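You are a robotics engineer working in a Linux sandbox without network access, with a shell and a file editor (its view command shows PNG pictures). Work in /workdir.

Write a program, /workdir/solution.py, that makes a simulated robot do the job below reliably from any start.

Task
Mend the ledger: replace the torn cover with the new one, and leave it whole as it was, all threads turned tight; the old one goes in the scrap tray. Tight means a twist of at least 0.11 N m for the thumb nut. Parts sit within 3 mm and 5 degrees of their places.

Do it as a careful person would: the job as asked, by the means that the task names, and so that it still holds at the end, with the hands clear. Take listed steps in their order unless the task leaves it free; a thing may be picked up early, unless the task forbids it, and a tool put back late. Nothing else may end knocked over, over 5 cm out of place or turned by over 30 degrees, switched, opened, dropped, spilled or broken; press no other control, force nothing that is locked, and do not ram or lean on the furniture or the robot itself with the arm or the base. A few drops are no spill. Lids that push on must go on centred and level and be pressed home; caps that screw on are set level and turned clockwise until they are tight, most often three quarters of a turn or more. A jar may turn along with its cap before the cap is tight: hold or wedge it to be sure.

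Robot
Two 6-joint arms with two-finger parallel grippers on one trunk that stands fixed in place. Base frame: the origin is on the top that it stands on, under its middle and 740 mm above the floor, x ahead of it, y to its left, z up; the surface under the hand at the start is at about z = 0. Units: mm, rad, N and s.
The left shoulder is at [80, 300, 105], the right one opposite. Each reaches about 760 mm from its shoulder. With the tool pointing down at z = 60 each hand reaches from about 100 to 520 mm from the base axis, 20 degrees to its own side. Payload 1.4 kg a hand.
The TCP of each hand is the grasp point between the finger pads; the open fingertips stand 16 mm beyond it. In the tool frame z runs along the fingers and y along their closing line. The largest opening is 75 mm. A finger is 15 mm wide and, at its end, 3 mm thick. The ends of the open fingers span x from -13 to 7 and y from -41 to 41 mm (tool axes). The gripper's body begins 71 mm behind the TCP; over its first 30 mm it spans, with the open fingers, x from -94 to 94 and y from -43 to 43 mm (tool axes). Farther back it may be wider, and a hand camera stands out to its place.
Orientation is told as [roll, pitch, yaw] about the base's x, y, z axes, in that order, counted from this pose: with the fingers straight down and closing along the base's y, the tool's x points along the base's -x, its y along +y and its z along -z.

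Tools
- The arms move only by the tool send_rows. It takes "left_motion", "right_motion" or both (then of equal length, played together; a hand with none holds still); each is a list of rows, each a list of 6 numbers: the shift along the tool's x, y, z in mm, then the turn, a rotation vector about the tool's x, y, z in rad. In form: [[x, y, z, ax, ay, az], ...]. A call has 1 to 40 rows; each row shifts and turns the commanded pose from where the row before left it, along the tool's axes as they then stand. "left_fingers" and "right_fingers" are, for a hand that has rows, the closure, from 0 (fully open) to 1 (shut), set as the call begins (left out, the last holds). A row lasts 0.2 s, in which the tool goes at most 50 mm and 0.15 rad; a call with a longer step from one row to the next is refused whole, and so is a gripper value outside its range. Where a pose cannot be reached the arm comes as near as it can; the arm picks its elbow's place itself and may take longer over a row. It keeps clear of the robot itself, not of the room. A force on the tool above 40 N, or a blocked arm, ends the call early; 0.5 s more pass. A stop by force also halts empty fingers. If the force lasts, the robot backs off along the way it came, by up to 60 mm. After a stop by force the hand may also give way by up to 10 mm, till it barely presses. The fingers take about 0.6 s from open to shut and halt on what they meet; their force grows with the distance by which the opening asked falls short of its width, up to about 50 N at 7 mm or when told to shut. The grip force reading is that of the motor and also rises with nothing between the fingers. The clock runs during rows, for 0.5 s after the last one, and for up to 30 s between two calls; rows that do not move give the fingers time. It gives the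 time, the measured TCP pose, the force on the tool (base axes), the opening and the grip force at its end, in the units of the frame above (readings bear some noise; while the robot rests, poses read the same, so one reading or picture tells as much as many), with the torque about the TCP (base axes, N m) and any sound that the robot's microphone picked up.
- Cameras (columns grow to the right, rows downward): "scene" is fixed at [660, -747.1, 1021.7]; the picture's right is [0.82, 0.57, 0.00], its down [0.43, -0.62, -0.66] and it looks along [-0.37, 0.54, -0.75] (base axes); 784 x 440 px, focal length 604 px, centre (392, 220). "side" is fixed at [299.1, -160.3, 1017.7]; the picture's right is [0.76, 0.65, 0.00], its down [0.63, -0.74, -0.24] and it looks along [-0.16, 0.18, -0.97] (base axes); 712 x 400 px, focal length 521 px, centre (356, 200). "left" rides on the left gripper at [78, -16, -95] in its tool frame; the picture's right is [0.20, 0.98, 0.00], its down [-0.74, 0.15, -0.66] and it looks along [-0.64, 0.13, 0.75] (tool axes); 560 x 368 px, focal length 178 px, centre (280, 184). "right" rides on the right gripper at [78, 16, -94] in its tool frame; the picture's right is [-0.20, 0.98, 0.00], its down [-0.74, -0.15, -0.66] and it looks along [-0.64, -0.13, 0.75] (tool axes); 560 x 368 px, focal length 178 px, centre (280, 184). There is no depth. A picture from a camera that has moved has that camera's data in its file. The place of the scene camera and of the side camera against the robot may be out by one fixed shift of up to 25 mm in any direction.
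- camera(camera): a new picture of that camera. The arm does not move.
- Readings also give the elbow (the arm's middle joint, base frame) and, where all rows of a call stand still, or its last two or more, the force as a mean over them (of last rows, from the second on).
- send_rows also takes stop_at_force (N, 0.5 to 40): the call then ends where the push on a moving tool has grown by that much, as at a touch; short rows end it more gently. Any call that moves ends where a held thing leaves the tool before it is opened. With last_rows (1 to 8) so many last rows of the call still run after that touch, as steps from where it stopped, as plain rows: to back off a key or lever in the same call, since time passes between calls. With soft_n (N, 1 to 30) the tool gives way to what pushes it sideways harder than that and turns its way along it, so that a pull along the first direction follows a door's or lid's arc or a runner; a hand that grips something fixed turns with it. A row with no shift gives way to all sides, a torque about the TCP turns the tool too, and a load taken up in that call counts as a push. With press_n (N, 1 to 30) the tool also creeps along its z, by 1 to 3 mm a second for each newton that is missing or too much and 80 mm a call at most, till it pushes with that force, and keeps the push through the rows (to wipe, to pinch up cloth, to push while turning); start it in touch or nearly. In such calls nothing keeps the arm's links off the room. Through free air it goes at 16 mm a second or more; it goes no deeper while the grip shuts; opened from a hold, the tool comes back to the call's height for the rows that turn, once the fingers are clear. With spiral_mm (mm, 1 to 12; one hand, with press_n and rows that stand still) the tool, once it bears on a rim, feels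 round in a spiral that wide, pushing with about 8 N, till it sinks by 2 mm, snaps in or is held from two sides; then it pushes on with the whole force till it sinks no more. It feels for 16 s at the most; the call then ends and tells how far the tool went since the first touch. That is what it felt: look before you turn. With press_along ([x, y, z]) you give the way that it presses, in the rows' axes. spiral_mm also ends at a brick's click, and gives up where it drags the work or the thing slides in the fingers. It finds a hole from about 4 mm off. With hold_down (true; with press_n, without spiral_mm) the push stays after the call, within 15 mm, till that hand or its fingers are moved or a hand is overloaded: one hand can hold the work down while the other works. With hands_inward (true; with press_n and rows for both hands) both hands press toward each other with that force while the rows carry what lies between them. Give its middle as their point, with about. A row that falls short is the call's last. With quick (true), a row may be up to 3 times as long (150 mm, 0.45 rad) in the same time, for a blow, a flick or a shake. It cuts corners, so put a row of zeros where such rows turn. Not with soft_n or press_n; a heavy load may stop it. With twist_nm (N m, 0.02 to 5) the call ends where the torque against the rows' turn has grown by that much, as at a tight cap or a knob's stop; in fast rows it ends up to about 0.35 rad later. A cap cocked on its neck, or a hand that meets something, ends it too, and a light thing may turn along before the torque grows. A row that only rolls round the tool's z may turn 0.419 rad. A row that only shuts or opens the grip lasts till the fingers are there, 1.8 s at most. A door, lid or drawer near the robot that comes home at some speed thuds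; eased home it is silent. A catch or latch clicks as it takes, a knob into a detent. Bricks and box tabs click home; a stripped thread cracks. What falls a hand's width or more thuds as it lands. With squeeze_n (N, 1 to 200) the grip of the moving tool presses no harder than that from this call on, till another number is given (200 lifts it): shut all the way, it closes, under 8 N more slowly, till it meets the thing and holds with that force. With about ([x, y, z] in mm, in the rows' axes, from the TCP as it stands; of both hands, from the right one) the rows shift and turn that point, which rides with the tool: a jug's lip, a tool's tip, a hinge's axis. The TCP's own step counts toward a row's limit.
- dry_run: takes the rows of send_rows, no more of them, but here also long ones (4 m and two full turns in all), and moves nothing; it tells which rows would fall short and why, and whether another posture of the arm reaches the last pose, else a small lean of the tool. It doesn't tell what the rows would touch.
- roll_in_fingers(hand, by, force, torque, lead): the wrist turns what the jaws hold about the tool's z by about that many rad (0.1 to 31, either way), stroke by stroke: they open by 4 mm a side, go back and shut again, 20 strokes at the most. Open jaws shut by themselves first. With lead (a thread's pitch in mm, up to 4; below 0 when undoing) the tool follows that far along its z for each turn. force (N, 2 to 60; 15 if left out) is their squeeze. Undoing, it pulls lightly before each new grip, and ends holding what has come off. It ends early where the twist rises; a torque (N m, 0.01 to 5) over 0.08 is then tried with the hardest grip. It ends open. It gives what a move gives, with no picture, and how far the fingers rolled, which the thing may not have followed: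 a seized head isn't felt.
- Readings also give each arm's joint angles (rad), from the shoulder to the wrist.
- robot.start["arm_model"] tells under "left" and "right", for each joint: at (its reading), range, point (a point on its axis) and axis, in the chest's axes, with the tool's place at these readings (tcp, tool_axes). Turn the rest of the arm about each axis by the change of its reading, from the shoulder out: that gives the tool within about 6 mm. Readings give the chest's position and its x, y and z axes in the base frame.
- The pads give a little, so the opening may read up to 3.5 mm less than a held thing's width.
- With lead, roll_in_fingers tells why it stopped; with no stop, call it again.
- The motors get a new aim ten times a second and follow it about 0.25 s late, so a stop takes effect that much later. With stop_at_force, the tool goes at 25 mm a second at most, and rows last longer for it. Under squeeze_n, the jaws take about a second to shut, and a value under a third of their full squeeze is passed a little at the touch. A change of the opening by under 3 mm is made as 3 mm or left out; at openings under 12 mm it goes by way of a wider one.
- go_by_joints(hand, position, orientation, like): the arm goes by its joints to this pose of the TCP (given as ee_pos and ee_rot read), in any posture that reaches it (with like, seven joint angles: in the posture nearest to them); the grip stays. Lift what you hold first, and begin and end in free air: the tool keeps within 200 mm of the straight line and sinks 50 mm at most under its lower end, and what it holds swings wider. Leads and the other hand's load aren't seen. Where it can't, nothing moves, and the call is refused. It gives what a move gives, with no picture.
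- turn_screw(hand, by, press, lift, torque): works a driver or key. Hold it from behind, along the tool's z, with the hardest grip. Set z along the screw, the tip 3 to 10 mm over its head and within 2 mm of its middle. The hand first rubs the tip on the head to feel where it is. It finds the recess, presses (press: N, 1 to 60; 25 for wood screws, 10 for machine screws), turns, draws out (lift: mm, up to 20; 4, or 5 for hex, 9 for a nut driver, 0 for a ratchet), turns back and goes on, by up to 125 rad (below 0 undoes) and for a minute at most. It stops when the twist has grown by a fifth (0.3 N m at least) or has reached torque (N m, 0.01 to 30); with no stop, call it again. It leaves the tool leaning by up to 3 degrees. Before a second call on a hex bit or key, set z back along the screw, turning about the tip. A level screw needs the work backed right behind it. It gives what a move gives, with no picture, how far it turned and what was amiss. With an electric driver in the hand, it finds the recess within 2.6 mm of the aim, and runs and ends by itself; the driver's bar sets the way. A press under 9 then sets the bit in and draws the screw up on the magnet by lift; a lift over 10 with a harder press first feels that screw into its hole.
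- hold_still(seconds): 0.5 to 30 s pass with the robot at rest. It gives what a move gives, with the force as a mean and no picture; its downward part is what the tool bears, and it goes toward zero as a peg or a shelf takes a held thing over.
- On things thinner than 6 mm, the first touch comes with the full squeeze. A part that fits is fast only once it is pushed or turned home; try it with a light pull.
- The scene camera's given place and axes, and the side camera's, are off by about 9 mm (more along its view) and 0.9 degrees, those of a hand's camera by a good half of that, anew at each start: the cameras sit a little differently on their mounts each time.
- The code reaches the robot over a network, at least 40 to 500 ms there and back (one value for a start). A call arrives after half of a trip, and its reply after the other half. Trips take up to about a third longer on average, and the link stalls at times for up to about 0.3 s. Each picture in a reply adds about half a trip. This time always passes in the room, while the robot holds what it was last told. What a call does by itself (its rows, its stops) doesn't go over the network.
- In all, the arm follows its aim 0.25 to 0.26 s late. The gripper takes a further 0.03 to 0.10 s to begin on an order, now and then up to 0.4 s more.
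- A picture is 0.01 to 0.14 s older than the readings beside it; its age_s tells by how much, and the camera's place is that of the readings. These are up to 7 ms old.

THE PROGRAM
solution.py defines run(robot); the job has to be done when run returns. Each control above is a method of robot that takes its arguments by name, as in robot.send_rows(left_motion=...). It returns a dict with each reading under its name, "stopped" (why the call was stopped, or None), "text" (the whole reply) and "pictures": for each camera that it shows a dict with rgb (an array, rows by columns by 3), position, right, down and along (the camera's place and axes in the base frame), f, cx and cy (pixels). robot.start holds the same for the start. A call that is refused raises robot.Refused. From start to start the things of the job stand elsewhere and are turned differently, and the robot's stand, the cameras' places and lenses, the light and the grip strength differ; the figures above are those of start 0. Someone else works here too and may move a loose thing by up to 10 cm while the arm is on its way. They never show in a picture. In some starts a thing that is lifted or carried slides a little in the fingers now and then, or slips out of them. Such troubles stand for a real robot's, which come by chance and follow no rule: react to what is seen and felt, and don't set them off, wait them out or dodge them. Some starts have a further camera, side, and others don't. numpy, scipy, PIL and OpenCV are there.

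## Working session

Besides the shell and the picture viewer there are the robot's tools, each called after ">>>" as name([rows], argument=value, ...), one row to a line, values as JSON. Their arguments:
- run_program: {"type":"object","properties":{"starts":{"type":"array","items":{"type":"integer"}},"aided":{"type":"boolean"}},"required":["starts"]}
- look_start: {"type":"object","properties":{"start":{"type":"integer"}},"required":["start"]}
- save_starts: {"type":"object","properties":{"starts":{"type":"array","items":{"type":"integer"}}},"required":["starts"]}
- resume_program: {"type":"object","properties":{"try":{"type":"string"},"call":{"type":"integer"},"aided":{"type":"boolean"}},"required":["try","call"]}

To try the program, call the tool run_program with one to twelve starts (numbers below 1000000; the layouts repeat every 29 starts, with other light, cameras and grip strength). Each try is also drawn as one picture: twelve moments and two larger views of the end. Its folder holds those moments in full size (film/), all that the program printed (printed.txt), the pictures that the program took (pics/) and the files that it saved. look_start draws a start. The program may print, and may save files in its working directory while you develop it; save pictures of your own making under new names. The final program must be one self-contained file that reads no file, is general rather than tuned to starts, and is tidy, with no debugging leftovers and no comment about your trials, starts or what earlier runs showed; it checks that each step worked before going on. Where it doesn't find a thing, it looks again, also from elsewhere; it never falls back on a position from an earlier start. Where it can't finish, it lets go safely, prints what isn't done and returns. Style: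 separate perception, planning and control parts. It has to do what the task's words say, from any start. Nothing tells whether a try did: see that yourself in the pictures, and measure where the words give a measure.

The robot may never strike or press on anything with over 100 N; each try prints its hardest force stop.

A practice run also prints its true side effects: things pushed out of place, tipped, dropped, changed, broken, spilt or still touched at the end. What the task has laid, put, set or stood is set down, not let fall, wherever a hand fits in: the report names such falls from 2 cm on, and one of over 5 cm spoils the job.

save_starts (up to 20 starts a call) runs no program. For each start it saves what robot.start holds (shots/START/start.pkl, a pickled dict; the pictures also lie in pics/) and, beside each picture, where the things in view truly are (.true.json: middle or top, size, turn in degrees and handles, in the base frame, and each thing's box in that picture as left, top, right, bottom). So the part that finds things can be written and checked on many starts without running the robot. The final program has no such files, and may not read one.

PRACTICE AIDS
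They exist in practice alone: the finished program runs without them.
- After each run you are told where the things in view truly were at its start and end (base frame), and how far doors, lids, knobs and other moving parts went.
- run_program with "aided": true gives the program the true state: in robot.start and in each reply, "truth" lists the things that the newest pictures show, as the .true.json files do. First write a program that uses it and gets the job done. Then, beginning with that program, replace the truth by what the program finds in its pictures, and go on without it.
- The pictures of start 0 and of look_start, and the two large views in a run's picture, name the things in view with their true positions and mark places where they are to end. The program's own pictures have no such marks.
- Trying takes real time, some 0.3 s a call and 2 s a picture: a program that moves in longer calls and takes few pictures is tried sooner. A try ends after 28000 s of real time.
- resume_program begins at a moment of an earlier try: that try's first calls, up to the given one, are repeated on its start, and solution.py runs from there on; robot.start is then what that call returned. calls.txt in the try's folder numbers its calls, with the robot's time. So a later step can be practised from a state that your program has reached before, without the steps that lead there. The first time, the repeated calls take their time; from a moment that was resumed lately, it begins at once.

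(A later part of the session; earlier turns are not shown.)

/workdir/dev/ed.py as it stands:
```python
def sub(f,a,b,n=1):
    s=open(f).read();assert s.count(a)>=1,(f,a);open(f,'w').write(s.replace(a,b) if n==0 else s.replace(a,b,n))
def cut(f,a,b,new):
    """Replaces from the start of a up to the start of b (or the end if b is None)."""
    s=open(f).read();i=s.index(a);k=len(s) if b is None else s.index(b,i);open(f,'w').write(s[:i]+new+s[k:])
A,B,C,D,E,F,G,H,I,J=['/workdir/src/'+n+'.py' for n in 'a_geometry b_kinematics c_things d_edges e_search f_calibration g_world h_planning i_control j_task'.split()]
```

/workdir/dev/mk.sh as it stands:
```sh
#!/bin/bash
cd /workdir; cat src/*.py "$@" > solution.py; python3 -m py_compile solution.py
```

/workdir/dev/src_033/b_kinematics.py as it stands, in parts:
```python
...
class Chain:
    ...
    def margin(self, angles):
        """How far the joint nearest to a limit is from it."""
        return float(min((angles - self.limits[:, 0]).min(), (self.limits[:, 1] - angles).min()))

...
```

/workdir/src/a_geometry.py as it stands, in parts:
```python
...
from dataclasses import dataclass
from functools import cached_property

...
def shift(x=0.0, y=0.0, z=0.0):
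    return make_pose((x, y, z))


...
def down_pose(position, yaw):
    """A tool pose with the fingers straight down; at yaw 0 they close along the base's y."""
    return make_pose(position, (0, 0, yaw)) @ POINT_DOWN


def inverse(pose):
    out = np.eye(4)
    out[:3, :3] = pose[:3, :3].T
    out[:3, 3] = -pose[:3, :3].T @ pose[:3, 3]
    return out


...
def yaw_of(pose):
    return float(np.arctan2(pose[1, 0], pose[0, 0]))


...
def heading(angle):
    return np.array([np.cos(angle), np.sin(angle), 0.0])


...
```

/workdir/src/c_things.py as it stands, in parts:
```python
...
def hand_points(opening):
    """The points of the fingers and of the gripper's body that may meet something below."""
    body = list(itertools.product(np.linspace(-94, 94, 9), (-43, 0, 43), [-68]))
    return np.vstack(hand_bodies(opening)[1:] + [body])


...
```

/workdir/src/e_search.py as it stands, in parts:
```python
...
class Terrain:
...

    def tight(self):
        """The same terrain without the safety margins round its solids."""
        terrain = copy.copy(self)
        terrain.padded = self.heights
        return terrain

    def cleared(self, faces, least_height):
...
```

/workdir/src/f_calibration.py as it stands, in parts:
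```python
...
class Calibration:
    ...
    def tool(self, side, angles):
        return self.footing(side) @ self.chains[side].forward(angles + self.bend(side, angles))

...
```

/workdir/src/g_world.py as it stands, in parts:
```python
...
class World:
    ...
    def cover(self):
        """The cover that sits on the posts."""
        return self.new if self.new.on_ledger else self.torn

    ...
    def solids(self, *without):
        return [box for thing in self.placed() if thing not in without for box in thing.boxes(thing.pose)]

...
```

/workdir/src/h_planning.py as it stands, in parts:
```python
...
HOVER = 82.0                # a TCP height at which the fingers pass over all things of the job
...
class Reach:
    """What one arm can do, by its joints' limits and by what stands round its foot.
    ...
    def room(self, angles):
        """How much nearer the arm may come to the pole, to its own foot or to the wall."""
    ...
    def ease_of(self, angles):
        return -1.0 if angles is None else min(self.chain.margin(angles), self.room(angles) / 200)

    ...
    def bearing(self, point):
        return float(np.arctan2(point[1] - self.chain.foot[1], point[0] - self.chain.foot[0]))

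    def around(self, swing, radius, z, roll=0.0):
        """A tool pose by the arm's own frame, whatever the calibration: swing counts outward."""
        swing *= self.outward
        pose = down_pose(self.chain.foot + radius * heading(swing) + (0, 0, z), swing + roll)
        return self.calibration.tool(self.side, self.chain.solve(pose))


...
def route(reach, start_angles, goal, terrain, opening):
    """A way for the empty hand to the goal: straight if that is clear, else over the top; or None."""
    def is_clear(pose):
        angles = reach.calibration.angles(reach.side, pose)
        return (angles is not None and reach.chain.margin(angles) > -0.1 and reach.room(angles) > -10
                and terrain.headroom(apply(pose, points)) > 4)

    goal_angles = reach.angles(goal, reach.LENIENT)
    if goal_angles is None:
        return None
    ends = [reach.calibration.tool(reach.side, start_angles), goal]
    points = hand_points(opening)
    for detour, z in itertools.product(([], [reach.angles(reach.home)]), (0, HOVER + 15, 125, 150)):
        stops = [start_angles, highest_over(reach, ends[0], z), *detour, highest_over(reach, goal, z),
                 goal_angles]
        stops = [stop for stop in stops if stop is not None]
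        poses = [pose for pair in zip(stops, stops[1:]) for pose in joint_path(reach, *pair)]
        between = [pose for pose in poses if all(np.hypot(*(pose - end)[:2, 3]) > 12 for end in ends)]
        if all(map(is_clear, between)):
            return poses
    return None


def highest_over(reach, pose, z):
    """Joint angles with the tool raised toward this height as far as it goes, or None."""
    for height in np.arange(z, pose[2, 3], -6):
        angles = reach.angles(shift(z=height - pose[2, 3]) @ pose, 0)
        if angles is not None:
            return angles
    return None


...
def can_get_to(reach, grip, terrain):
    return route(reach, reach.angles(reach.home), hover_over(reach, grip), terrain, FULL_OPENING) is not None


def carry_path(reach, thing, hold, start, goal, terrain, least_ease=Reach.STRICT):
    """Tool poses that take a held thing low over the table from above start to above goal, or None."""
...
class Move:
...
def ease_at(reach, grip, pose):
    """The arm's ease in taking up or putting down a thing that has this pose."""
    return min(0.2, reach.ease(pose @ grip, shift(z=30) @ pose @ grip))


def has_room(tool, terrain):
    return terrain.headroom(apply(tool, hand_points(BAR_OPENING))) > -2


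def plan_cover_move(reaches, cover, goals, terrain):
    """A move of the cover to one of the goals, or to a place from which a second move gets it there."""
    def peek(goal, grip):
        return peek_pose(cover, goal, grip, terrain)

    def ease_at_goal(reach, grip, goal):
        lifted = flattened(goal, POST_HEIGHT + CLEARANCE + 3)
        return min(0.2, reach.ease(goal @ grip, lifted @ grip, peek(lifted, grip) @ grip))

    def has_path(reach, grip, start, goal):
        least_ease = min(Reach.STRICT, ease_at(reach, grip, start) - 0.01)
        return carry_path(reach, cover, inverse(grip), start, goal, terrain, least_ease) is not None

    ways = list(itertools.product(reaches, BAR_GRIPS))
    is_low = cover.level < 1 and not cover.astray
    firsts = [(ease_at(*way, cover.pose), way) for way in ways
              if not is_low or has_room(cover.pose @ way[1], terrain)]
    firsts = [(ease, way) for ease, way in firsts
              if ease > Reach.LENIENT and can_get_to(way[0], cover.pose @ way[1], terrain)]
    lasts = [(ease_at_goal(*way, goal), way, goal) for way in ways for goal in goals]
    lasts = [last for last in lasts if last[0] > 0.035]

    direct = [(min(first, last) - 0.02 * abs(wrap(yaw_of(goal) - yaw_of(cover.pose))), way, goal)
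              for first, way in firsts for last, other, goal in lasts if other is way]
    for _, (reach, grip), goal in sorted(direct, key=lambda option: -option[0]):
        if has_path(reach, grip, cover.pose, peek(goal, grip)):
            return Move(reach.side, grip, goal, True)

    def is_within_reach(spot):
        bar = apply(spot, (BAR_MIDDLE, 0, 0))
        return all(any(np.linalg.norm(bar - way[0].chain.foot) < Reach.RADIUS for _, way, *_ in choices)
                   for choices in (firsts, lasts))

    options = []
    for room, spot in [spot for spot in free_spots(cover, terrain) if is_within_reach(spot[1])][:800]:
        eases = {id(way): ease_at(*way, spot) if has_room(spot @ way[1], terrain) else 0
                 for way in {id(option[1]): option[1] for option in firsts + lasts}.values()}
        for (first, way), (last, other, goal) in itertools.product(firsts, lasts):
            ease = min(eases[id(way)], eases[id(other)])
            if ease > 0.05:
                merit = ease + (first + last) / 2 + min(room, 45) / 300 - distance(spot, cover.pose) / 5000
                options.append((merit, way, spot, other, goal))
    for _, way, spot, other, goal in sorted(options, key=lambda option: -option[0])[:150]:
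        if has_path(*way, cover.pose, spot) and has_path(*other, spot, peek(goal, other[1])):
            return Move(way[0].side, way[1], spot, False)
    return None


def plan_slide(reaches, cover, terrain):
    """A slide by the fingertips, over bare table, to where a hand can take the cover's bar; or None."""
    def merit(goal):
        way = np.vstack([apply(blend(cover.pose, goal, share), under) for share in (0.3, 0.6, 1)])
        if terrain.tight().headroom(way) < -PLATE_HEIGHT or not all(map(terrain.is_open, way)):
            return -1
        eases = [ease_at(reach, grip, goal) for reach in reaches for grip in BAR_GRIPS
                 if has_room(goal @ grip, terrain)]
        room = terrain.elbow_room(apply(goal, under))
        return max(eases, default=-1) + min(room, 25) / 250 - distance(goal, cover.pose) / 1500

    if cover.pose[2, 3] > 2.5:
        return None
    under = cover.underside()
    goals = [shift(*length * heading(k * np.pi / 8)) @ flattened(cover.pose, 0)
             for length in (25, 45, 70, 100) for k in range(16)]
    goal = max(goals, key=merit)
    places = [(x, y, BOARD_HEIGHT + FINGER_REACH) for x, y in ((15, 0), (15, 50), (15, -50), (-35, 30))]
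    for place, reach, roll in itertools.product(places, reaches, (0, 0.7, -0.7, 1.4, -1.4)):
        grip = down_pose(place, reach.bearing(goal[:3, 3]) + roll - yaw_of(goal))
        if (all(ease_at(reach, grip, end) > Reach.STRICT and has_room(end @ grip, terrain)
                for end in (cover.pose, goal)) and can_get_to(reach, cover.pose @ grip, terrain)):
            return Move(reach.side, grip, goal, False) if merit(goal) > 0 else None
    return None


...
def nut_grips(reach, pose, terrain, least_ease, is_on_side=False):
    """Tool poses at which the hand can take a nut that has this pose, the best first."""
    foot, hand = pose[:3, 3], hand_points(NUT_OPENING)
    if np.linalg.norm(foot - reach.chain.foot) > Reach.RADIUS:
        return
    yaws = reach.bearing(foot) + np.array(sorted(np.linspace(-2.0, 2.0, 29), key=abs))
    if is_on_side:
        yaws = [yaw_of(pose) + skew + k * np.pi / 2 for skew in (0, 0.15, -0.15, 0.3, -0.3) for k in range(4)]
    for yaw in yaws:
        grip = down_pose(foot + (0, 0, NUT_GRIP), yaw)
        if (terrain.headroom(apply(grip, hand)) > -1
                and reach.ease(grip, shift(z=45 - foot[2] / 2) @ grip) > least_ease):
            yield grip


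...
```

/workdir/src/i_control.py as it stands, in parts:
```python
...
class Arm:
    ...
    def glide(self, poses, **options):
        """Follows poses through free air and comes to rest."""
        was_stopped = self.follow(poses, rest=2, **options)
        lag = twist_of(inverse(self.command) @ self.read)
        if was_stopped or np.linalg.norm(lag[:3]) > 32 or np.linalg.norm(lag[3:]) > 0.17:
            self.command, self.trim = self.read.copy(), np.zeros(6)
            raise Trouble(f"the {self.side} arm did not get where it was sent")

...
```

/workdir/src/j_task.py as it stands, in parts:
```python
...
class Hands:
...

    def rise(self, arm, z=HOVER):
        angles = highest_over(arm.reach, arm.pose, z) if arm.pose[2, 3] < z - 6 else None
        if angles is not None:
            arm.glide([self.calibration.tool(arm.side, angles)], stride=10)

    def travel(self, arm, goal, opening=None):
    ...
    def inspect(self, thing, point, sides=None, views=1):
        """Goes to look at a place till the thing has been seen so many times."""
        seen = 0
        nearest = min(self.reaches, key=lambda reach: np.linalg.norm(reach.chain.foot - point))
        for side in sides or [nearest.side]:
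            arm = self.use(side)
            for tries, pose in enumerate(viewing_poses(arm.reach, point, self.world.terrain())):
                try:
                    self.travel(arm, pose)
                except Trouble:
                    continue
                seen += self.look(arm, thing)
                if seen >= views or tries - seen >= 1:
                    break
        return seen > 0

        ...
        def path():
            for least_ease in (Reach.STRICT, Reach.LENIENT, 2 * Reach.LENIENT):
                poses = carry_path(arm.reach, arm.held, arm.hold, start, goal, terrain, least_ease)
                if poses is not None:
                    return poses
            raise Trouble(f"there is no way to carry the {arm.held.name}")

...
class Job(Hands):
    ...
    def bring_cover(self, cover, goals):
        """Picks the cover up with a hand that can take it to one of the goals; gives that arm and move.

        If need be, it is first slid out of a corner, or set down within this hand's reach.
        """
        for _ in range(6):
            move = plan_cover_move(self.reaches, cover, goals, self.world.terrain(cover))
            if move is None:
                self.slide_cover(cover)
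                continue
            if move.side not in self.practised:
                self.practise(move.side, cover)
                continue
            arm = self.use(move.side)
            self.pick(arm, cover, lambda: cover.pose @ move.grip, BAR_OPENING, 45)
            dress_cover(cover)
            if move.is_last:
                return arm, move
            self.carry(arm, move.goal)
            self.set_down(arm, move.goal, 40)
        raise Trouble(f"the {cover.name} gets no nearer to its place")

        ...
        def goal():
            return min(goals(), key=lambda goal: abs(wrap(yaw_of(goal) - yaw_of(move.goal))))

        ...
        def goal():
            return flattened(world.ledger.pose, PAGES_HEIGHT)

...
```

```bash
cd /workdir && python - <<'E'
import sys;sys.path.insert(0,'dev')
from ed import *
sub(E,'''    def tight(self):
        """The same terrain without the safety margins round its solids."""
        terrain = copy.copy(self)
        terrain.padded = self.heights
        return terrain
''','''    def tight(self, cells=0):
        """The same terrain with safety margins of only so many cells round its solids."""
        terrain = copy.copy(self)
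        terrain.padded = ndimage.grey_dilation(self.heights, size=2 * cells + 1)
        return terrain
''')
sub(H,'''def plan_cover_move(reaches, cover, goals, terrain):
    """A move of the cover to one of the goals, or to a place from which a second move gets it there."""
''','''def plan_cover_move(reaches, cover, goals, terrain, least_ease):
    """A move of the cover to one of the goals, or to a place from which a second move gets it there."""
''')
sub(H,'''        least_ease = min(Reach.STRICT, ease_at(reach, grip, start) - 0.01)
        return carry_path(reach, cover, inverse(grip), start, goal, terrain, least_ease) is not None
''','''        ease = min(least_ease, ease_at(reach, grip, start) - 0.01)
        return carry_path(reach, cover, inverse(grip), start, goal, terrain, ease) is not None
''')
sub(H,'''if not is_low or has_room(cover.pose @ way[1], terrain)]''','''if not is_low or has_room(cover.pose @ way[1], terrain.tight(1))]''')
sub(H,'''last[0] > 0.035]''','''last[0] > least_ease + 0.02]''')
sub(H,'''            if ease > 0.05:
''','''            if ease > least_ease + 0.035:
''')
sub(H,'''eases = {id(way): ease_at(*way, spot) if has_room(spot @ way[1], terrain) else 0''','''eases = {id(way): ease_at(*way, spot) if has_room(spot @ way[1], terrain) else -1''')
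sub(H,'''    for _, way, spot, other, goal in sorted(options, key=lambda option: -option[0])[:150]:
        if has_path(*way, cover.pose, spot) and has_path(*other, spot, peek(goal, other[1])):
''','''    for _, way, spot, (reach, grip), goal in sorted(options, key=lambda option: -option[0])[:150]:
        if (has_path(*way, cover.pose, spot) and has_path(reach, grip, spot, peek(goal, grip))
                and can_get_to(reach, spot @ grip, terrain)):
''')
sub(H,'''    for place, reach, roll in itertools.product(places, reaches, (0, 0.7, -0.7, 1.4, -1.4)):
        grip = down_pose(place, reach.bearing(goal[:3, 3]) + roll - yaw_of(goal))
        if (all(ease_at(reach, grip, end) > Reach.STRICT and has_room(end @ grip, terrain)
                for end in (cover.pose, goal)) and can_get_to(reach, cover.pose @ grip, terrain)):
''','''    reaches = sorted(reaches, key=lambda reach: reach.range_to(goal[:3, 3]))
    for reach, place, roll in itertools.product(reaches, places, (0, 0.7, -0.7, 1.4, -1.4)):
        grip = down_pose(place, reach.bearing(goal[:3, 3]) + roll - yaw_of(goal))
        if (all(ease_at(reach, grip, end) > Reach.STRICT and has_room(end @ grip, terrain)
                for end in (cover.pose, goal)) and can_get_to(reach, cover.pose @ grip, terrain)):
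''')
sub(H,'''    def around(self, swing''','''    def range_to(self, point):
        return float(np.linalg.norm(point - self.chain.foot))

    def around(self, swing''')
sub(H,'''np.linalg.norm(bar - way[0].chain.foot) < Reach.RADIUS''','''way[0].range_to(bar) < Reach.RADIUS''')
sub(H,'''np.linalg.norm(foot - reach.chain.foot) > Reach.RADIUS''','''reach.range_to(foot) > Reach.RADIUS''',0)
sub(J,'''key=lambda reach: np.linalg.norm(reach.chain.foot - point))''','''key=lambda reach: reach.range_to(point))''')
sub(H,'''def highest_over(reach, pose, z):
    """Joint angles with the tool raised toward this height as far as it goes, or None."""
    for height in np.arange(z, pose[2, 3], -6):
        angles = reach.angles(shift(z=height - pose[2, 3]) @ pose, 0)
''','''def highest_over(reach, pose, z, least_ease=0.0):
    """Joint angles with the tool raised toward this height as far as it goes, or None."""
    for height in np.arange(z, pose[2, 3], -6):
        angles = reach.angles(shift(z=height - pose[2, 3]) @ pose, least_ease)
''')
sub(H,'''reach.chain.margin(angles) > -0.1 and reach.room(angles) > -10
''','''reach.chain.margin(angles) > -0.1 and reach.room(angles) > least_room
''')
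sub(H,'''    points = hand_points(opening)
    for detour''','''    points, least_room = hand_points(opening), min(0, reach.room(start_angles)) - 10
    for detour''')
sub(J,'''    def rise(self, arm, z=HOVER):
        angles = highest_over(arm.reach, arm.pose, z) if arm.pose[2, 3] < z - 6 else None
        if angles is not None:
            arm.glide([self.calibration.tool(arm.side, angles)], stride=10)
''','''    def rise(self, arm):
        """Lifts the hand straight up; at the end of its reach, it then draws in to get higher."""
        for drawn_in, enough in ((0, HOVER - 6), (15, HOVER - 25), (30, HOVER - 25)):
            pose = shift(*-drawn_in * heading(arm.reach.bearing(arm.pose[:3, 3]))) @ arm.pose
            angles = highest_over(arm.reach, pose, HOVER, min(0, arm.reach.ease_of(arm.angles) - 0.02))
            if pose[2, 3] < enough and angles is not None:
                arm.glide([self.calibration.tool(arm.side, angles)], stride=10)
''')
sub(J,'''            move = plan_cover_move(self.reaches, cover, goals, self.world.terrain(cover))
''','''            plan = partial(plan_cover_move, self.reaches, cover, goals, self.world.terrain(cover))
            move = plan(Reach.STRICT) or plan(-Reach.STRICT)
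''')
sub(A,'from functools import cached_property','from functools import cached_property, partial')
E
grep -n "self.rise(" src/*.py | grep -v "rise(arm)"; grep -n "plan_cover_move" dev/plan_*.py; cat dev/plan_all.py; awk 'length>110' src/*.py
```

```text
src/j_task.py:465:        self.rise(turner.arm)
dev/plan_all.py:28:            m=plan_cover_move(rs,cover,goals,w.terrain(cover))
dev/plan_moved.py:31:            m=plan_cover_move(rs,w.new,[flattened(w.ledger.pose,27)],w.terrain(w.new))
"""Plans the whole job on true poses for each layout."""
from lib import *
def world_for(s):
    st=pickle.load(open(f'/workdir/shots/{s}/start.pkl','rb'));T=json.load(open(f'/workdir/shots/{s}/pics/000_scene.true.json'))['things']
    ch={h:Chain(st,h) for h in('left','right')};cal=Calibration(st,ch);w=World(cal)
    g=lambda n:[t for t in T if t['name']==n]
    w.torn.pose=flattened(true_pose(g('torn cover')[0]),27);w.ledger.pose=flattened(w.torn.pose,0);w.new.pose=flattened(true_pose(g('new cover')[0]),0);w.tray.pose=flattened(true_pose(g('scrap tray')[0]),0)
    p=Picture(st['pictures']['scene']);m=w.plan.tinted(p,0,['green'])[0]>0;m=ndimage.binary_opening(m,iterations=2);P=w.plan.places
    front=np.percentile(P[m][:,0],99.7);bk=max(g('pocket volume'),key=lambda t:t['centre'][1])['centre']
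    t=(P[...,0]<front)&(P[...,1]<w.tray.pose[1,3]+165)
    t&=~((np.abs(P[...,0]-80)<40)&(np.abs(np.abs(P[...,1])-300)<100));t&=np.hypot(P[...,0]+20,P[...,1])>75
    t&=~((np.abs(P[...,0]-bk[0]-10)<90)&(P[...,1]<bk[1]+25));w.green=t
    return w,{h:Reach(h,cal) for h in ch},front
def job(s):
    w,R,front=world_for(s);rs=list(R.values());out=f'{s:2d} f{front:.0f}';sw=[]
    for post in(0,1):
        k=plan_sweep(rs,w.cover,post,w.terrain());sw.append(k)
        if k is None: return out+' NO SWEEP'
        out+=f' {k.side[0]}{k.high-k.low:.1f}';w.note_nut(post,None);hold=shift(z=NUT_GRIP)@POINT_DOWN
        start=down_pose((*w.post_place(post)[:2],51+NUT_GRIP),k.high)@hold
        r=nut_rest(R[k.side],w.nuts[post],hold,start,T:=w.terrain(),w.new.pose[:2,3],lambda f:next(nut_grips(R[k.side],f,T,.12),None) is not None)
        if r is None: return out+' NO REST'
        t=time.time();x=nut_rest(R[k.side],w.nuts[post],hold,start,T,w.new.pose[:2,3],lambda p:any(plan_tipping(q,p,False,T,5) for q in rs));out+=' [%s %.0fs]'%('NOFLIP' if x is None else '%.0f,%.0f'%tuple(x[:2,3]),time.time()-t)
        w.nuts[post].pose=r;out+=' (%.0f,%.0f r%.0f)'%(*r[:2,3],w.terrain(w.nuts[post]).elbow_room(r[None,:3,3]))
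    goals=[w.tray.pose@flat_pose(0,0,TRAY_FLOOR,t)@shift(x=-4) for t in(0,np.pi)]
    for cover,goals in((w.torn,goals),(w.new,[flattened(w.ledger.pose,27)])):
        for n in range(3):
            m=plan_cover_move(rs,cover,goals,w.terrain(cover))
            if m is None: return out+f' NO MOVE {cover.name}'
            dress_cover(cover);cover.pose=m.goal;cover.level=m.goal[2,3];out+=' '+m.side[0].upper()
            if m.is_last: break
            out+='(%.0f,%.0f r%.0f)'%(*m.goal[:2,3],w.terrain(cover).elbow_room(apply(m.goal,cover.underside())))
        out+=' |'
    w.note_on_ledger(w.new)
    for post in(0,1):
        k=plan_sweep(rs,w.cover,post,w.terrain());nut=w.nuts[post];gr=list(nut_grips(R[k.side],nut.pose,w.terrain(nut),.05))
        if not gr: return out+' NO NUT GRIP'
        start=flattened(gr[0]@hold,0);nut.pose=None
        ok=carry_path(R[k.side],nut,hold,start,flat_pose(*w.post_place(post)[:2],POST_HEIGHT+16,k.view),w.terrain());out+=' ok' if ok else ' NO CARRY';w.note_nut(post,39)
    v=[len(list(viewing_poses(min(rs,key=lambda r:np.linalg.norm(r.chain.foot-p)),p,w.terrain()))) for p in(w.tray.pose[:3,3],w.ledger.pose[:3,3])]
    return out+f' views {v}'
if __name__=='__main__':
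    from multiprocessing import Pool
    with Pool(2) as P:
        for l in P.imap(job,[int(a) for a in sys.argv[1:]] or range(29)): print(l,flush=True)
```

```bash
cd /workdir/dev && sed -i 's/m=plan_cover_move(rs,cover,goals,w.terrain(cover))/m=plan_cover_move(rs,cover,goals,w.terrain(cover),.015)/' plan_all.py && sed -i 's/m=plan_cover_move(rs,w.new,\[flattened(w.ledger.pose,27)\],w.terrain(w.new))/a=(rs,w.new,[flattened(w.ledger.pose,27)],w.terrain(w.new));m=plan_cover_move(*a,.015) or plan_cover_move(*a,-.015)/' plan_moved.py && time timeout 570 python plan_all.py
```

```text
 0 f485 l4.0 [90,120 5s] (160,130 r60) l4.0 [180,0 9s] (190,160 r28) L | R(260,-165 r45) L | ok ok views [5, 5]
 1 f480 l4.0 [410,0 10s] (200,100 r45) l4.0 [400,10 3s] (310,90 r55) L | R | ok ok views [5, 5]
 2 f510 l4.0 [110,490 3s] (250,250 r45) l4.0 [460,120 2s] (450,200 r60) L | R(245,-135 r51) L | ok ok views [5, 5]
 3 f455 l4.0 [130,-150 8s] (160,110 r35) l4.0 [420,370 2s] (380,100 r40) L | R | ok ok views [5, 5]
 4 f445 l4.0 [150,-110 6s] (150,110 r35) l4.0 [410,380 0s] (250,390 r40) L | R(245,-180 r25) L | ok ok views [5, 5]
 5 f520 l4.0 [480,90 27s] (250,50 r45) l4.0 [480,90 16s] (360,40 r55) L | R | ok ok views [5, 5]
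 6 f520 l4.0 [450,120 3s] (390,120 r60) l4.0 [460,90 0s] (460,90 r60) L | R(275,-180 r45) L | ok ok views [5, 5]
 7 f495 l4.0 [210,140 0s] (180,130 r60) l4.0 [90,140 2s] (460,170 r32) L | R(185,-135 r28) L | ok ok views [5, 5]
 8 f520 l3.6 [440,60 7s] (120,130 r55) l4.0 [440,70 3s] (380,70 r60) L | R | ok ok views [5, 5]
 9 f440 l4.0 [150,-120 5s] (160,100 r45) l4.0 [150,-120 1s] (380,100 r45) L | R | ok ok views [5, 5]
10 f470 l4.0 [410,150 3s] (220,200 r45) l4.0 [410,150 1s] (370,170 r63) L | L | ok ok views [5, 5]
11 f510 l4.0 [450,70 6s] (90,140 r51) l4.0 [450,70 2s] (390,130 r65) L | R(275,-195 r59) L | ok ok views [5, 5]
12 f495 l4.0 [130,-140 31s] (320,140 r55) l4.0 [130,-140 27s] (390,100 r63) L | R | ok ok views [5, 5]
13 f455 l4.0 [130,-150 10s] (260,100 r45) l4.0 [170,-160 7s] (360,90 r55) L | R | ok ok views [5, 5]
14 f510 l4.0 [450,130 5s] (380,130 r60) l4.0 [450,140 0s] (450,140 r55) L | R | ok ok views [5, 5]
15 f475 l4.0 [180,140 0s] (160,130 r60) l4.0 [190,-10 6s] (230,150 r40) L | R(245,-180 r38) L | ok ok views [5, 5]
16 f505 l4.0 [450,140 11s] (150,120 r69) l4.0 [450,140 4s] (230,140 r55) L | R | ok ok views [5, 5]
17 f515 l4.0 [460,50 19s] (120,130 r55) l4.0 [460,50 8s] (390,30 r65) L | R | ok ok views [5, 5]
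18 f460 l4.0 [410,110 3s] (320,200 r45) l4.0 [410,110 1s] (400,180 r60) L | L | ok ok views [5, 5]
19 f510 l4.0 [190,140 0s] (180,130 r62) l4.0 [480,350 2s] (470,170 r36) L | R(245,-180 r38) L | ok ok views [5, 5]
20 f500 l4.0 [140,-130 22s] (200,140 r55) l4.0 [470,410 20s] (350,140 r50) L | R | ok ok views [5, 5]
21 f520 l4.0 [110,480 3s] (250,250 r34) l4.0 [480,140 2s] (470,220 r50) L | R(200,-105 r50) L | ok ok views [5, 5]
22 f480 l4.0 [440,170 9s] (160,100 r40) l4.0 [440,170 3s] (420,90 r60) L | R | ok ok views [5, 5]
23 f475 l4.0 [420,90 5s] (260,100 r43) l4.0 [420,90 3s] (360,80 r61) L | R | ok ok views [5, 5]
24 f505 l4.0 [470,70 18s] (120,130 r55) l4.0 [470,70 8s] (420,30 r65) L | R | ok ok views [5, 5]
25 f480 l4.0 [150,-170 17s] (120,130 r55) l4.0 [150,-170 13s] (420,40 r55) L | R | ok ok views [5, 5]
26 f520 l4.0 [180,140 1s] (220,130 r62) l4.0 [140,130 5s] (330,150 r45) L | R(245,-210 r25) L | ok ok views [5, 5]
27 f515 l4.0 [370,-50 8s] (180,40 r51) l4.0 [370,-50 5s] (330,20 r61) L | R | ok ok views [5, 5]
28 f490 l4.0 [430,20 6s] (90,140 r50) l4.0 [430,20 3s] (430,120 r60) L | R | ok ok views [5, 5]
real	4m9.859s
user	8m13.536s
sys	0m0.376s
```

```bash
cd /workdir && cat > dev/res.py <<'E'
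RESUME=[('042_start123',227),('042_start139',141)]
STOP[0]=lambda job,st: st[0].__name__==('put_nut_on' if '123' in RESUME[0] else 'fit_new_cover')
E
dev/mk.sh dev/debug.py dev/res.py
```

```text
(no output)
```

>>> resume_program(try="042_start123", call=227, aided=true)

```text
start 123: the program ran to its end; ended at 697 s after 54 calls; force stops 0; side effects: none; picture: runs/043_start123/film.png
truly, at the start (base frame, mm): post-bound ledger middle [352.0, 44.0, 23.0], turned 110.0 degrees; new cover middle [297.0, -221.0, 6.0], turned -124.0 degrees; thumb nut middle [394.0, 133.0, 46.0], turned 110.0 degrees; thumb nut middle [262.0, 86.0, 46.0], turned 110.0 degrees; torn cover middle [352.0, 44.0, 33.0], turned 110.0 degrees; scrap top [305.0, 295.0, 4.0], turned 90.0 degrees; scrap tray middle [305.0, 295.0, 14.0], turned 90.0 degrees; pocket volume middle [305.0, -434.0, 62.0], turned 90.0 degrees; pocket volume middle [305.0, -488.0, 62.0], turned 90.0 degrees; sorting stand middle [305.0, -515.0, 19.0], turned 90.0 degrees; pocket volume middle [305.0, -542.0, 62.0], turned -90.0 degrees; pocket volume middle [305.0, -596.0, 62.0], turned 90.0 degrees
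truly, at the end (base frame, mm): post-bound ledger middle [350.0, 47.0, 23.0], turned 109.0 degrees; new cover middle [350.0, 47.0, 33.0], turned 109.0 degrees; thumb nut middle [476.0, 170.0, 7.0], turned 177.0 degrees; thumb nut middle [173.0, 130.0, 7.0], turned 107.0 degrees; torn cover middle [304.0, 291.0, 10.0], turned 90.0 degrees; scrap top [305.0, 295.0, 4.0], turned 90.0 degrees; pocket volume middle [305.0, -434.0, 62.0], turned 90.0 degrees; pocket volume middle [305.0, -488.0, 62.0], turned 90.0 degrees; scrap tray middle [305.0, 295.0, 14.0], turned 90.0 degrees; pocket volume middle [305.0, -542.0, 62.0], turned -90.0 degrees; sorting stand middle [305.0, -515.0, 19.0], turned 90.0 degrees; pocket volume middle [305.0, -596.0, 62.0], turned 90.0 degrees; teak book case middle [285.0, -760.0, 40.0], turned 90.0 degrees
('042_start123', 227)
the new cover slipped from the left hand
Not done: the thumb nuts are not both tight on the new cover
calls 55 sim 697 real 72 troubles 1
```

>>> resume_program(try="042_start139", call=141, aided=true)

```text
start 139: the program ran to its end; ended at 516 s after 29 calls; force stops 0; side effects: none; picture: runs/044_start139/film.png
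truly, at the start (base frame, mm): post-bound ledger middle [193.0, -13.0, 23.0], turned 71.0 degrees; new cover middle [264.0, -289.0, 6.0], turned -86.0 degrees; thumb nut middle [282.0, 31.0, 46.0], turned 71.0 degrees; thumb nut middle [149.0, 76.0, 46.0], turned 71.0 degrees; torn cover middle [193.0, -12.0, 33.0], turned 71.0 degrees; scrap top [255.0, 245.0, 4.0], turned 90.0 degrees; scrap tray middle [255.0, 245.0, 14.0], turned 90.0 degrees; pocket volume middle [255.0, -484.0, 62.0], turned 90.0 degrees; pocket volume middle [255.0, -538.0, 62.0], turned 90.0 degrees; sorting stand middle [255.0, -565.0, 19.0], turned 90.0 degrees; pocket volume middle [255.0, -592.0, 62.0], turned -90.0 degrees; pocket volume middle [255.0, -646.0, 62.0], turned 90.0 degrees
truly, at the end (base frame, mm): post-bound ledger middle [192.0, -11.0, 23.0], turned 70.0 degrees; new cover middle [264.0, -289.0, 6.0], turned -86.0 degrees; thumb nut middle [361.0, 81.0, 7.0], turned 95.0 degrees; thumb nut middle [270.0, 101.0, 7.0], turned 103.0 degrees; torn cover middle [256.0, 241.0, 10.0], turned 90.0 degrees; scrap top [255.0, 245.0, 4.0], turned 90.0 degrees; pocket volume middle [255.0, -484.0, 62.0], turned 90.0 degrees; scrap tray middle [255.0, 245.0, 14.0], turned 90.0 degrees; pocket volume middle [255.0, -538.0, 62.0], turned 90.0 degrees; pocket volume middle [255.0, -592.0, 62.0], turned -90.0 degrees; sorting stand middle [255.0, -565.0, 19.0], turned 90.0 degrees; pocket volume middle [255.0, -646.0, 62.0], turned 90.0 degrees
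('042_start139', 141)
Not done: the new cover is not on the ledger; the thumb nuts are not both tight on the new cover
calls 30 sim 516 real 36 troubles 0
```

```bash
cd /workdir && ls runs | tail -3 && grep -vE "send|settled" runs/043_start123/trace.txt | cut -c1-180
```

```text
042_start143
043_start123
044_start139
  0 STEP fit_new_cover at call 227
  0 == fit_new_cover t=0
  0 == find t=0 ledger
  2   reset [1.1 2.7 1.8 | 0.4 0.3 -0.2]
  5 sight l ledger True  (346.9 48.6 0.0 y109.0 t0.0) 133/0.99 <350 47 0 y109 t0>
  5 == bring_cover t=598 new cover
  5 plan ('left', '-90', '(346.9 48.6 27.0 y109.0 t0.0)', True) 0.2s
  5 == close_in t=598 left new cover
  8 sight l new cover True  (171.9 -124.0 0.0 y36.1 t0.0) 186/0.98 <175 -126 0 y36 t0>
 10 sight l new cover True  (171.8 -123.9 0.0 y36.2 t0.0) 165/0.96 <175 -126 0 y36 t0>
 14 == carry t=611 left
 16 held new cover [-0.9 -0.7 -0.1 | 0.1 0.1 0.1] <174 -126 8 y36 t0>
 18 !! trouble the new cover slipped from the left hand
 18 == clear_hands t=618
 20 STEP fit_new_cover at call 247
 20 == find t=621 new cover
 20   reset [0.9 1.1 4.9 | -0.3 0.3 -0.1]
 24 sight r new cover True  (225.1 -81.4 20.4 y57.7 t8.7) 156/0.97 <228 -83 0 y58 t8>
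 24 STEP fit_new_cover at call 251
 24 == fit_new_cover t=631
 24 == find t=631 ledger
 27 sight l ledger True  (346.7 49.1 0.0 y108.9 t0.0) 114/0.97 <350 47 0 y109 t0>
 27 == bring_cover t=640 new cover
 27 plan ('left', '-90', '(346.7 49.1 27.0 y108.9 t0.0)', True) 0.2s
 27 == close_in t=640 left new cover
 30 sight l new cover True  (225.6 -81.0 19.0 y57.6 t8.4) 130/0.92 <228 -83 0 y58 t8>
 32 sight l new cover True  (225.7 -81.2 19.0 y57.6 t8.4) 139/0.91 <228 -83 0 y58 t8>
 35 == carry t=652 left
 37 held new cover [0.7 -0.2 0.4 | 0.2 -0.1 -0.1] <229 -82 37 y57 t1>
 39 held new cover [-0.1 0.1 0.1 | -0.0 -0.0 -0.0] <349 7 32 y109 t1>
 39 sight l ledger True  (347.5 48.4 0.0 y109.0 t0.0) 40/1.00 <350 47 0 y109 t0>
 39 == seat_cover t=659 left
 41 held new cover [-0.0 -0.0 -0.1 | -0.0 0.1 0.1] <349 49 45 y109 t1>
 46 held new cover [0.2 0.0 0.1 | -0.1 -0.0 0.2] <351 48 32 y110 t1>
 48 held new cover [-0.1 -0.2 -0.3 | 0.2 -0.3 0.2] <350 47 27 y109 t0>
 52 sight l new cover True  (346.7 47.9 27.0 y108.9 t0.0) 141/0.90 <350 47 27 y109 t0>
 52 STEP put_nut_on at call 279
 52 == finish t=691
 52 == clear_hands t=691
```

```bash
cd /workdir && dev/mk.sh dev/debug.py && df -h /workdir | tail -1 && cp -r src dev/src_045
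```

```text
/dev/vda        252G   12G   70G  15% /
```

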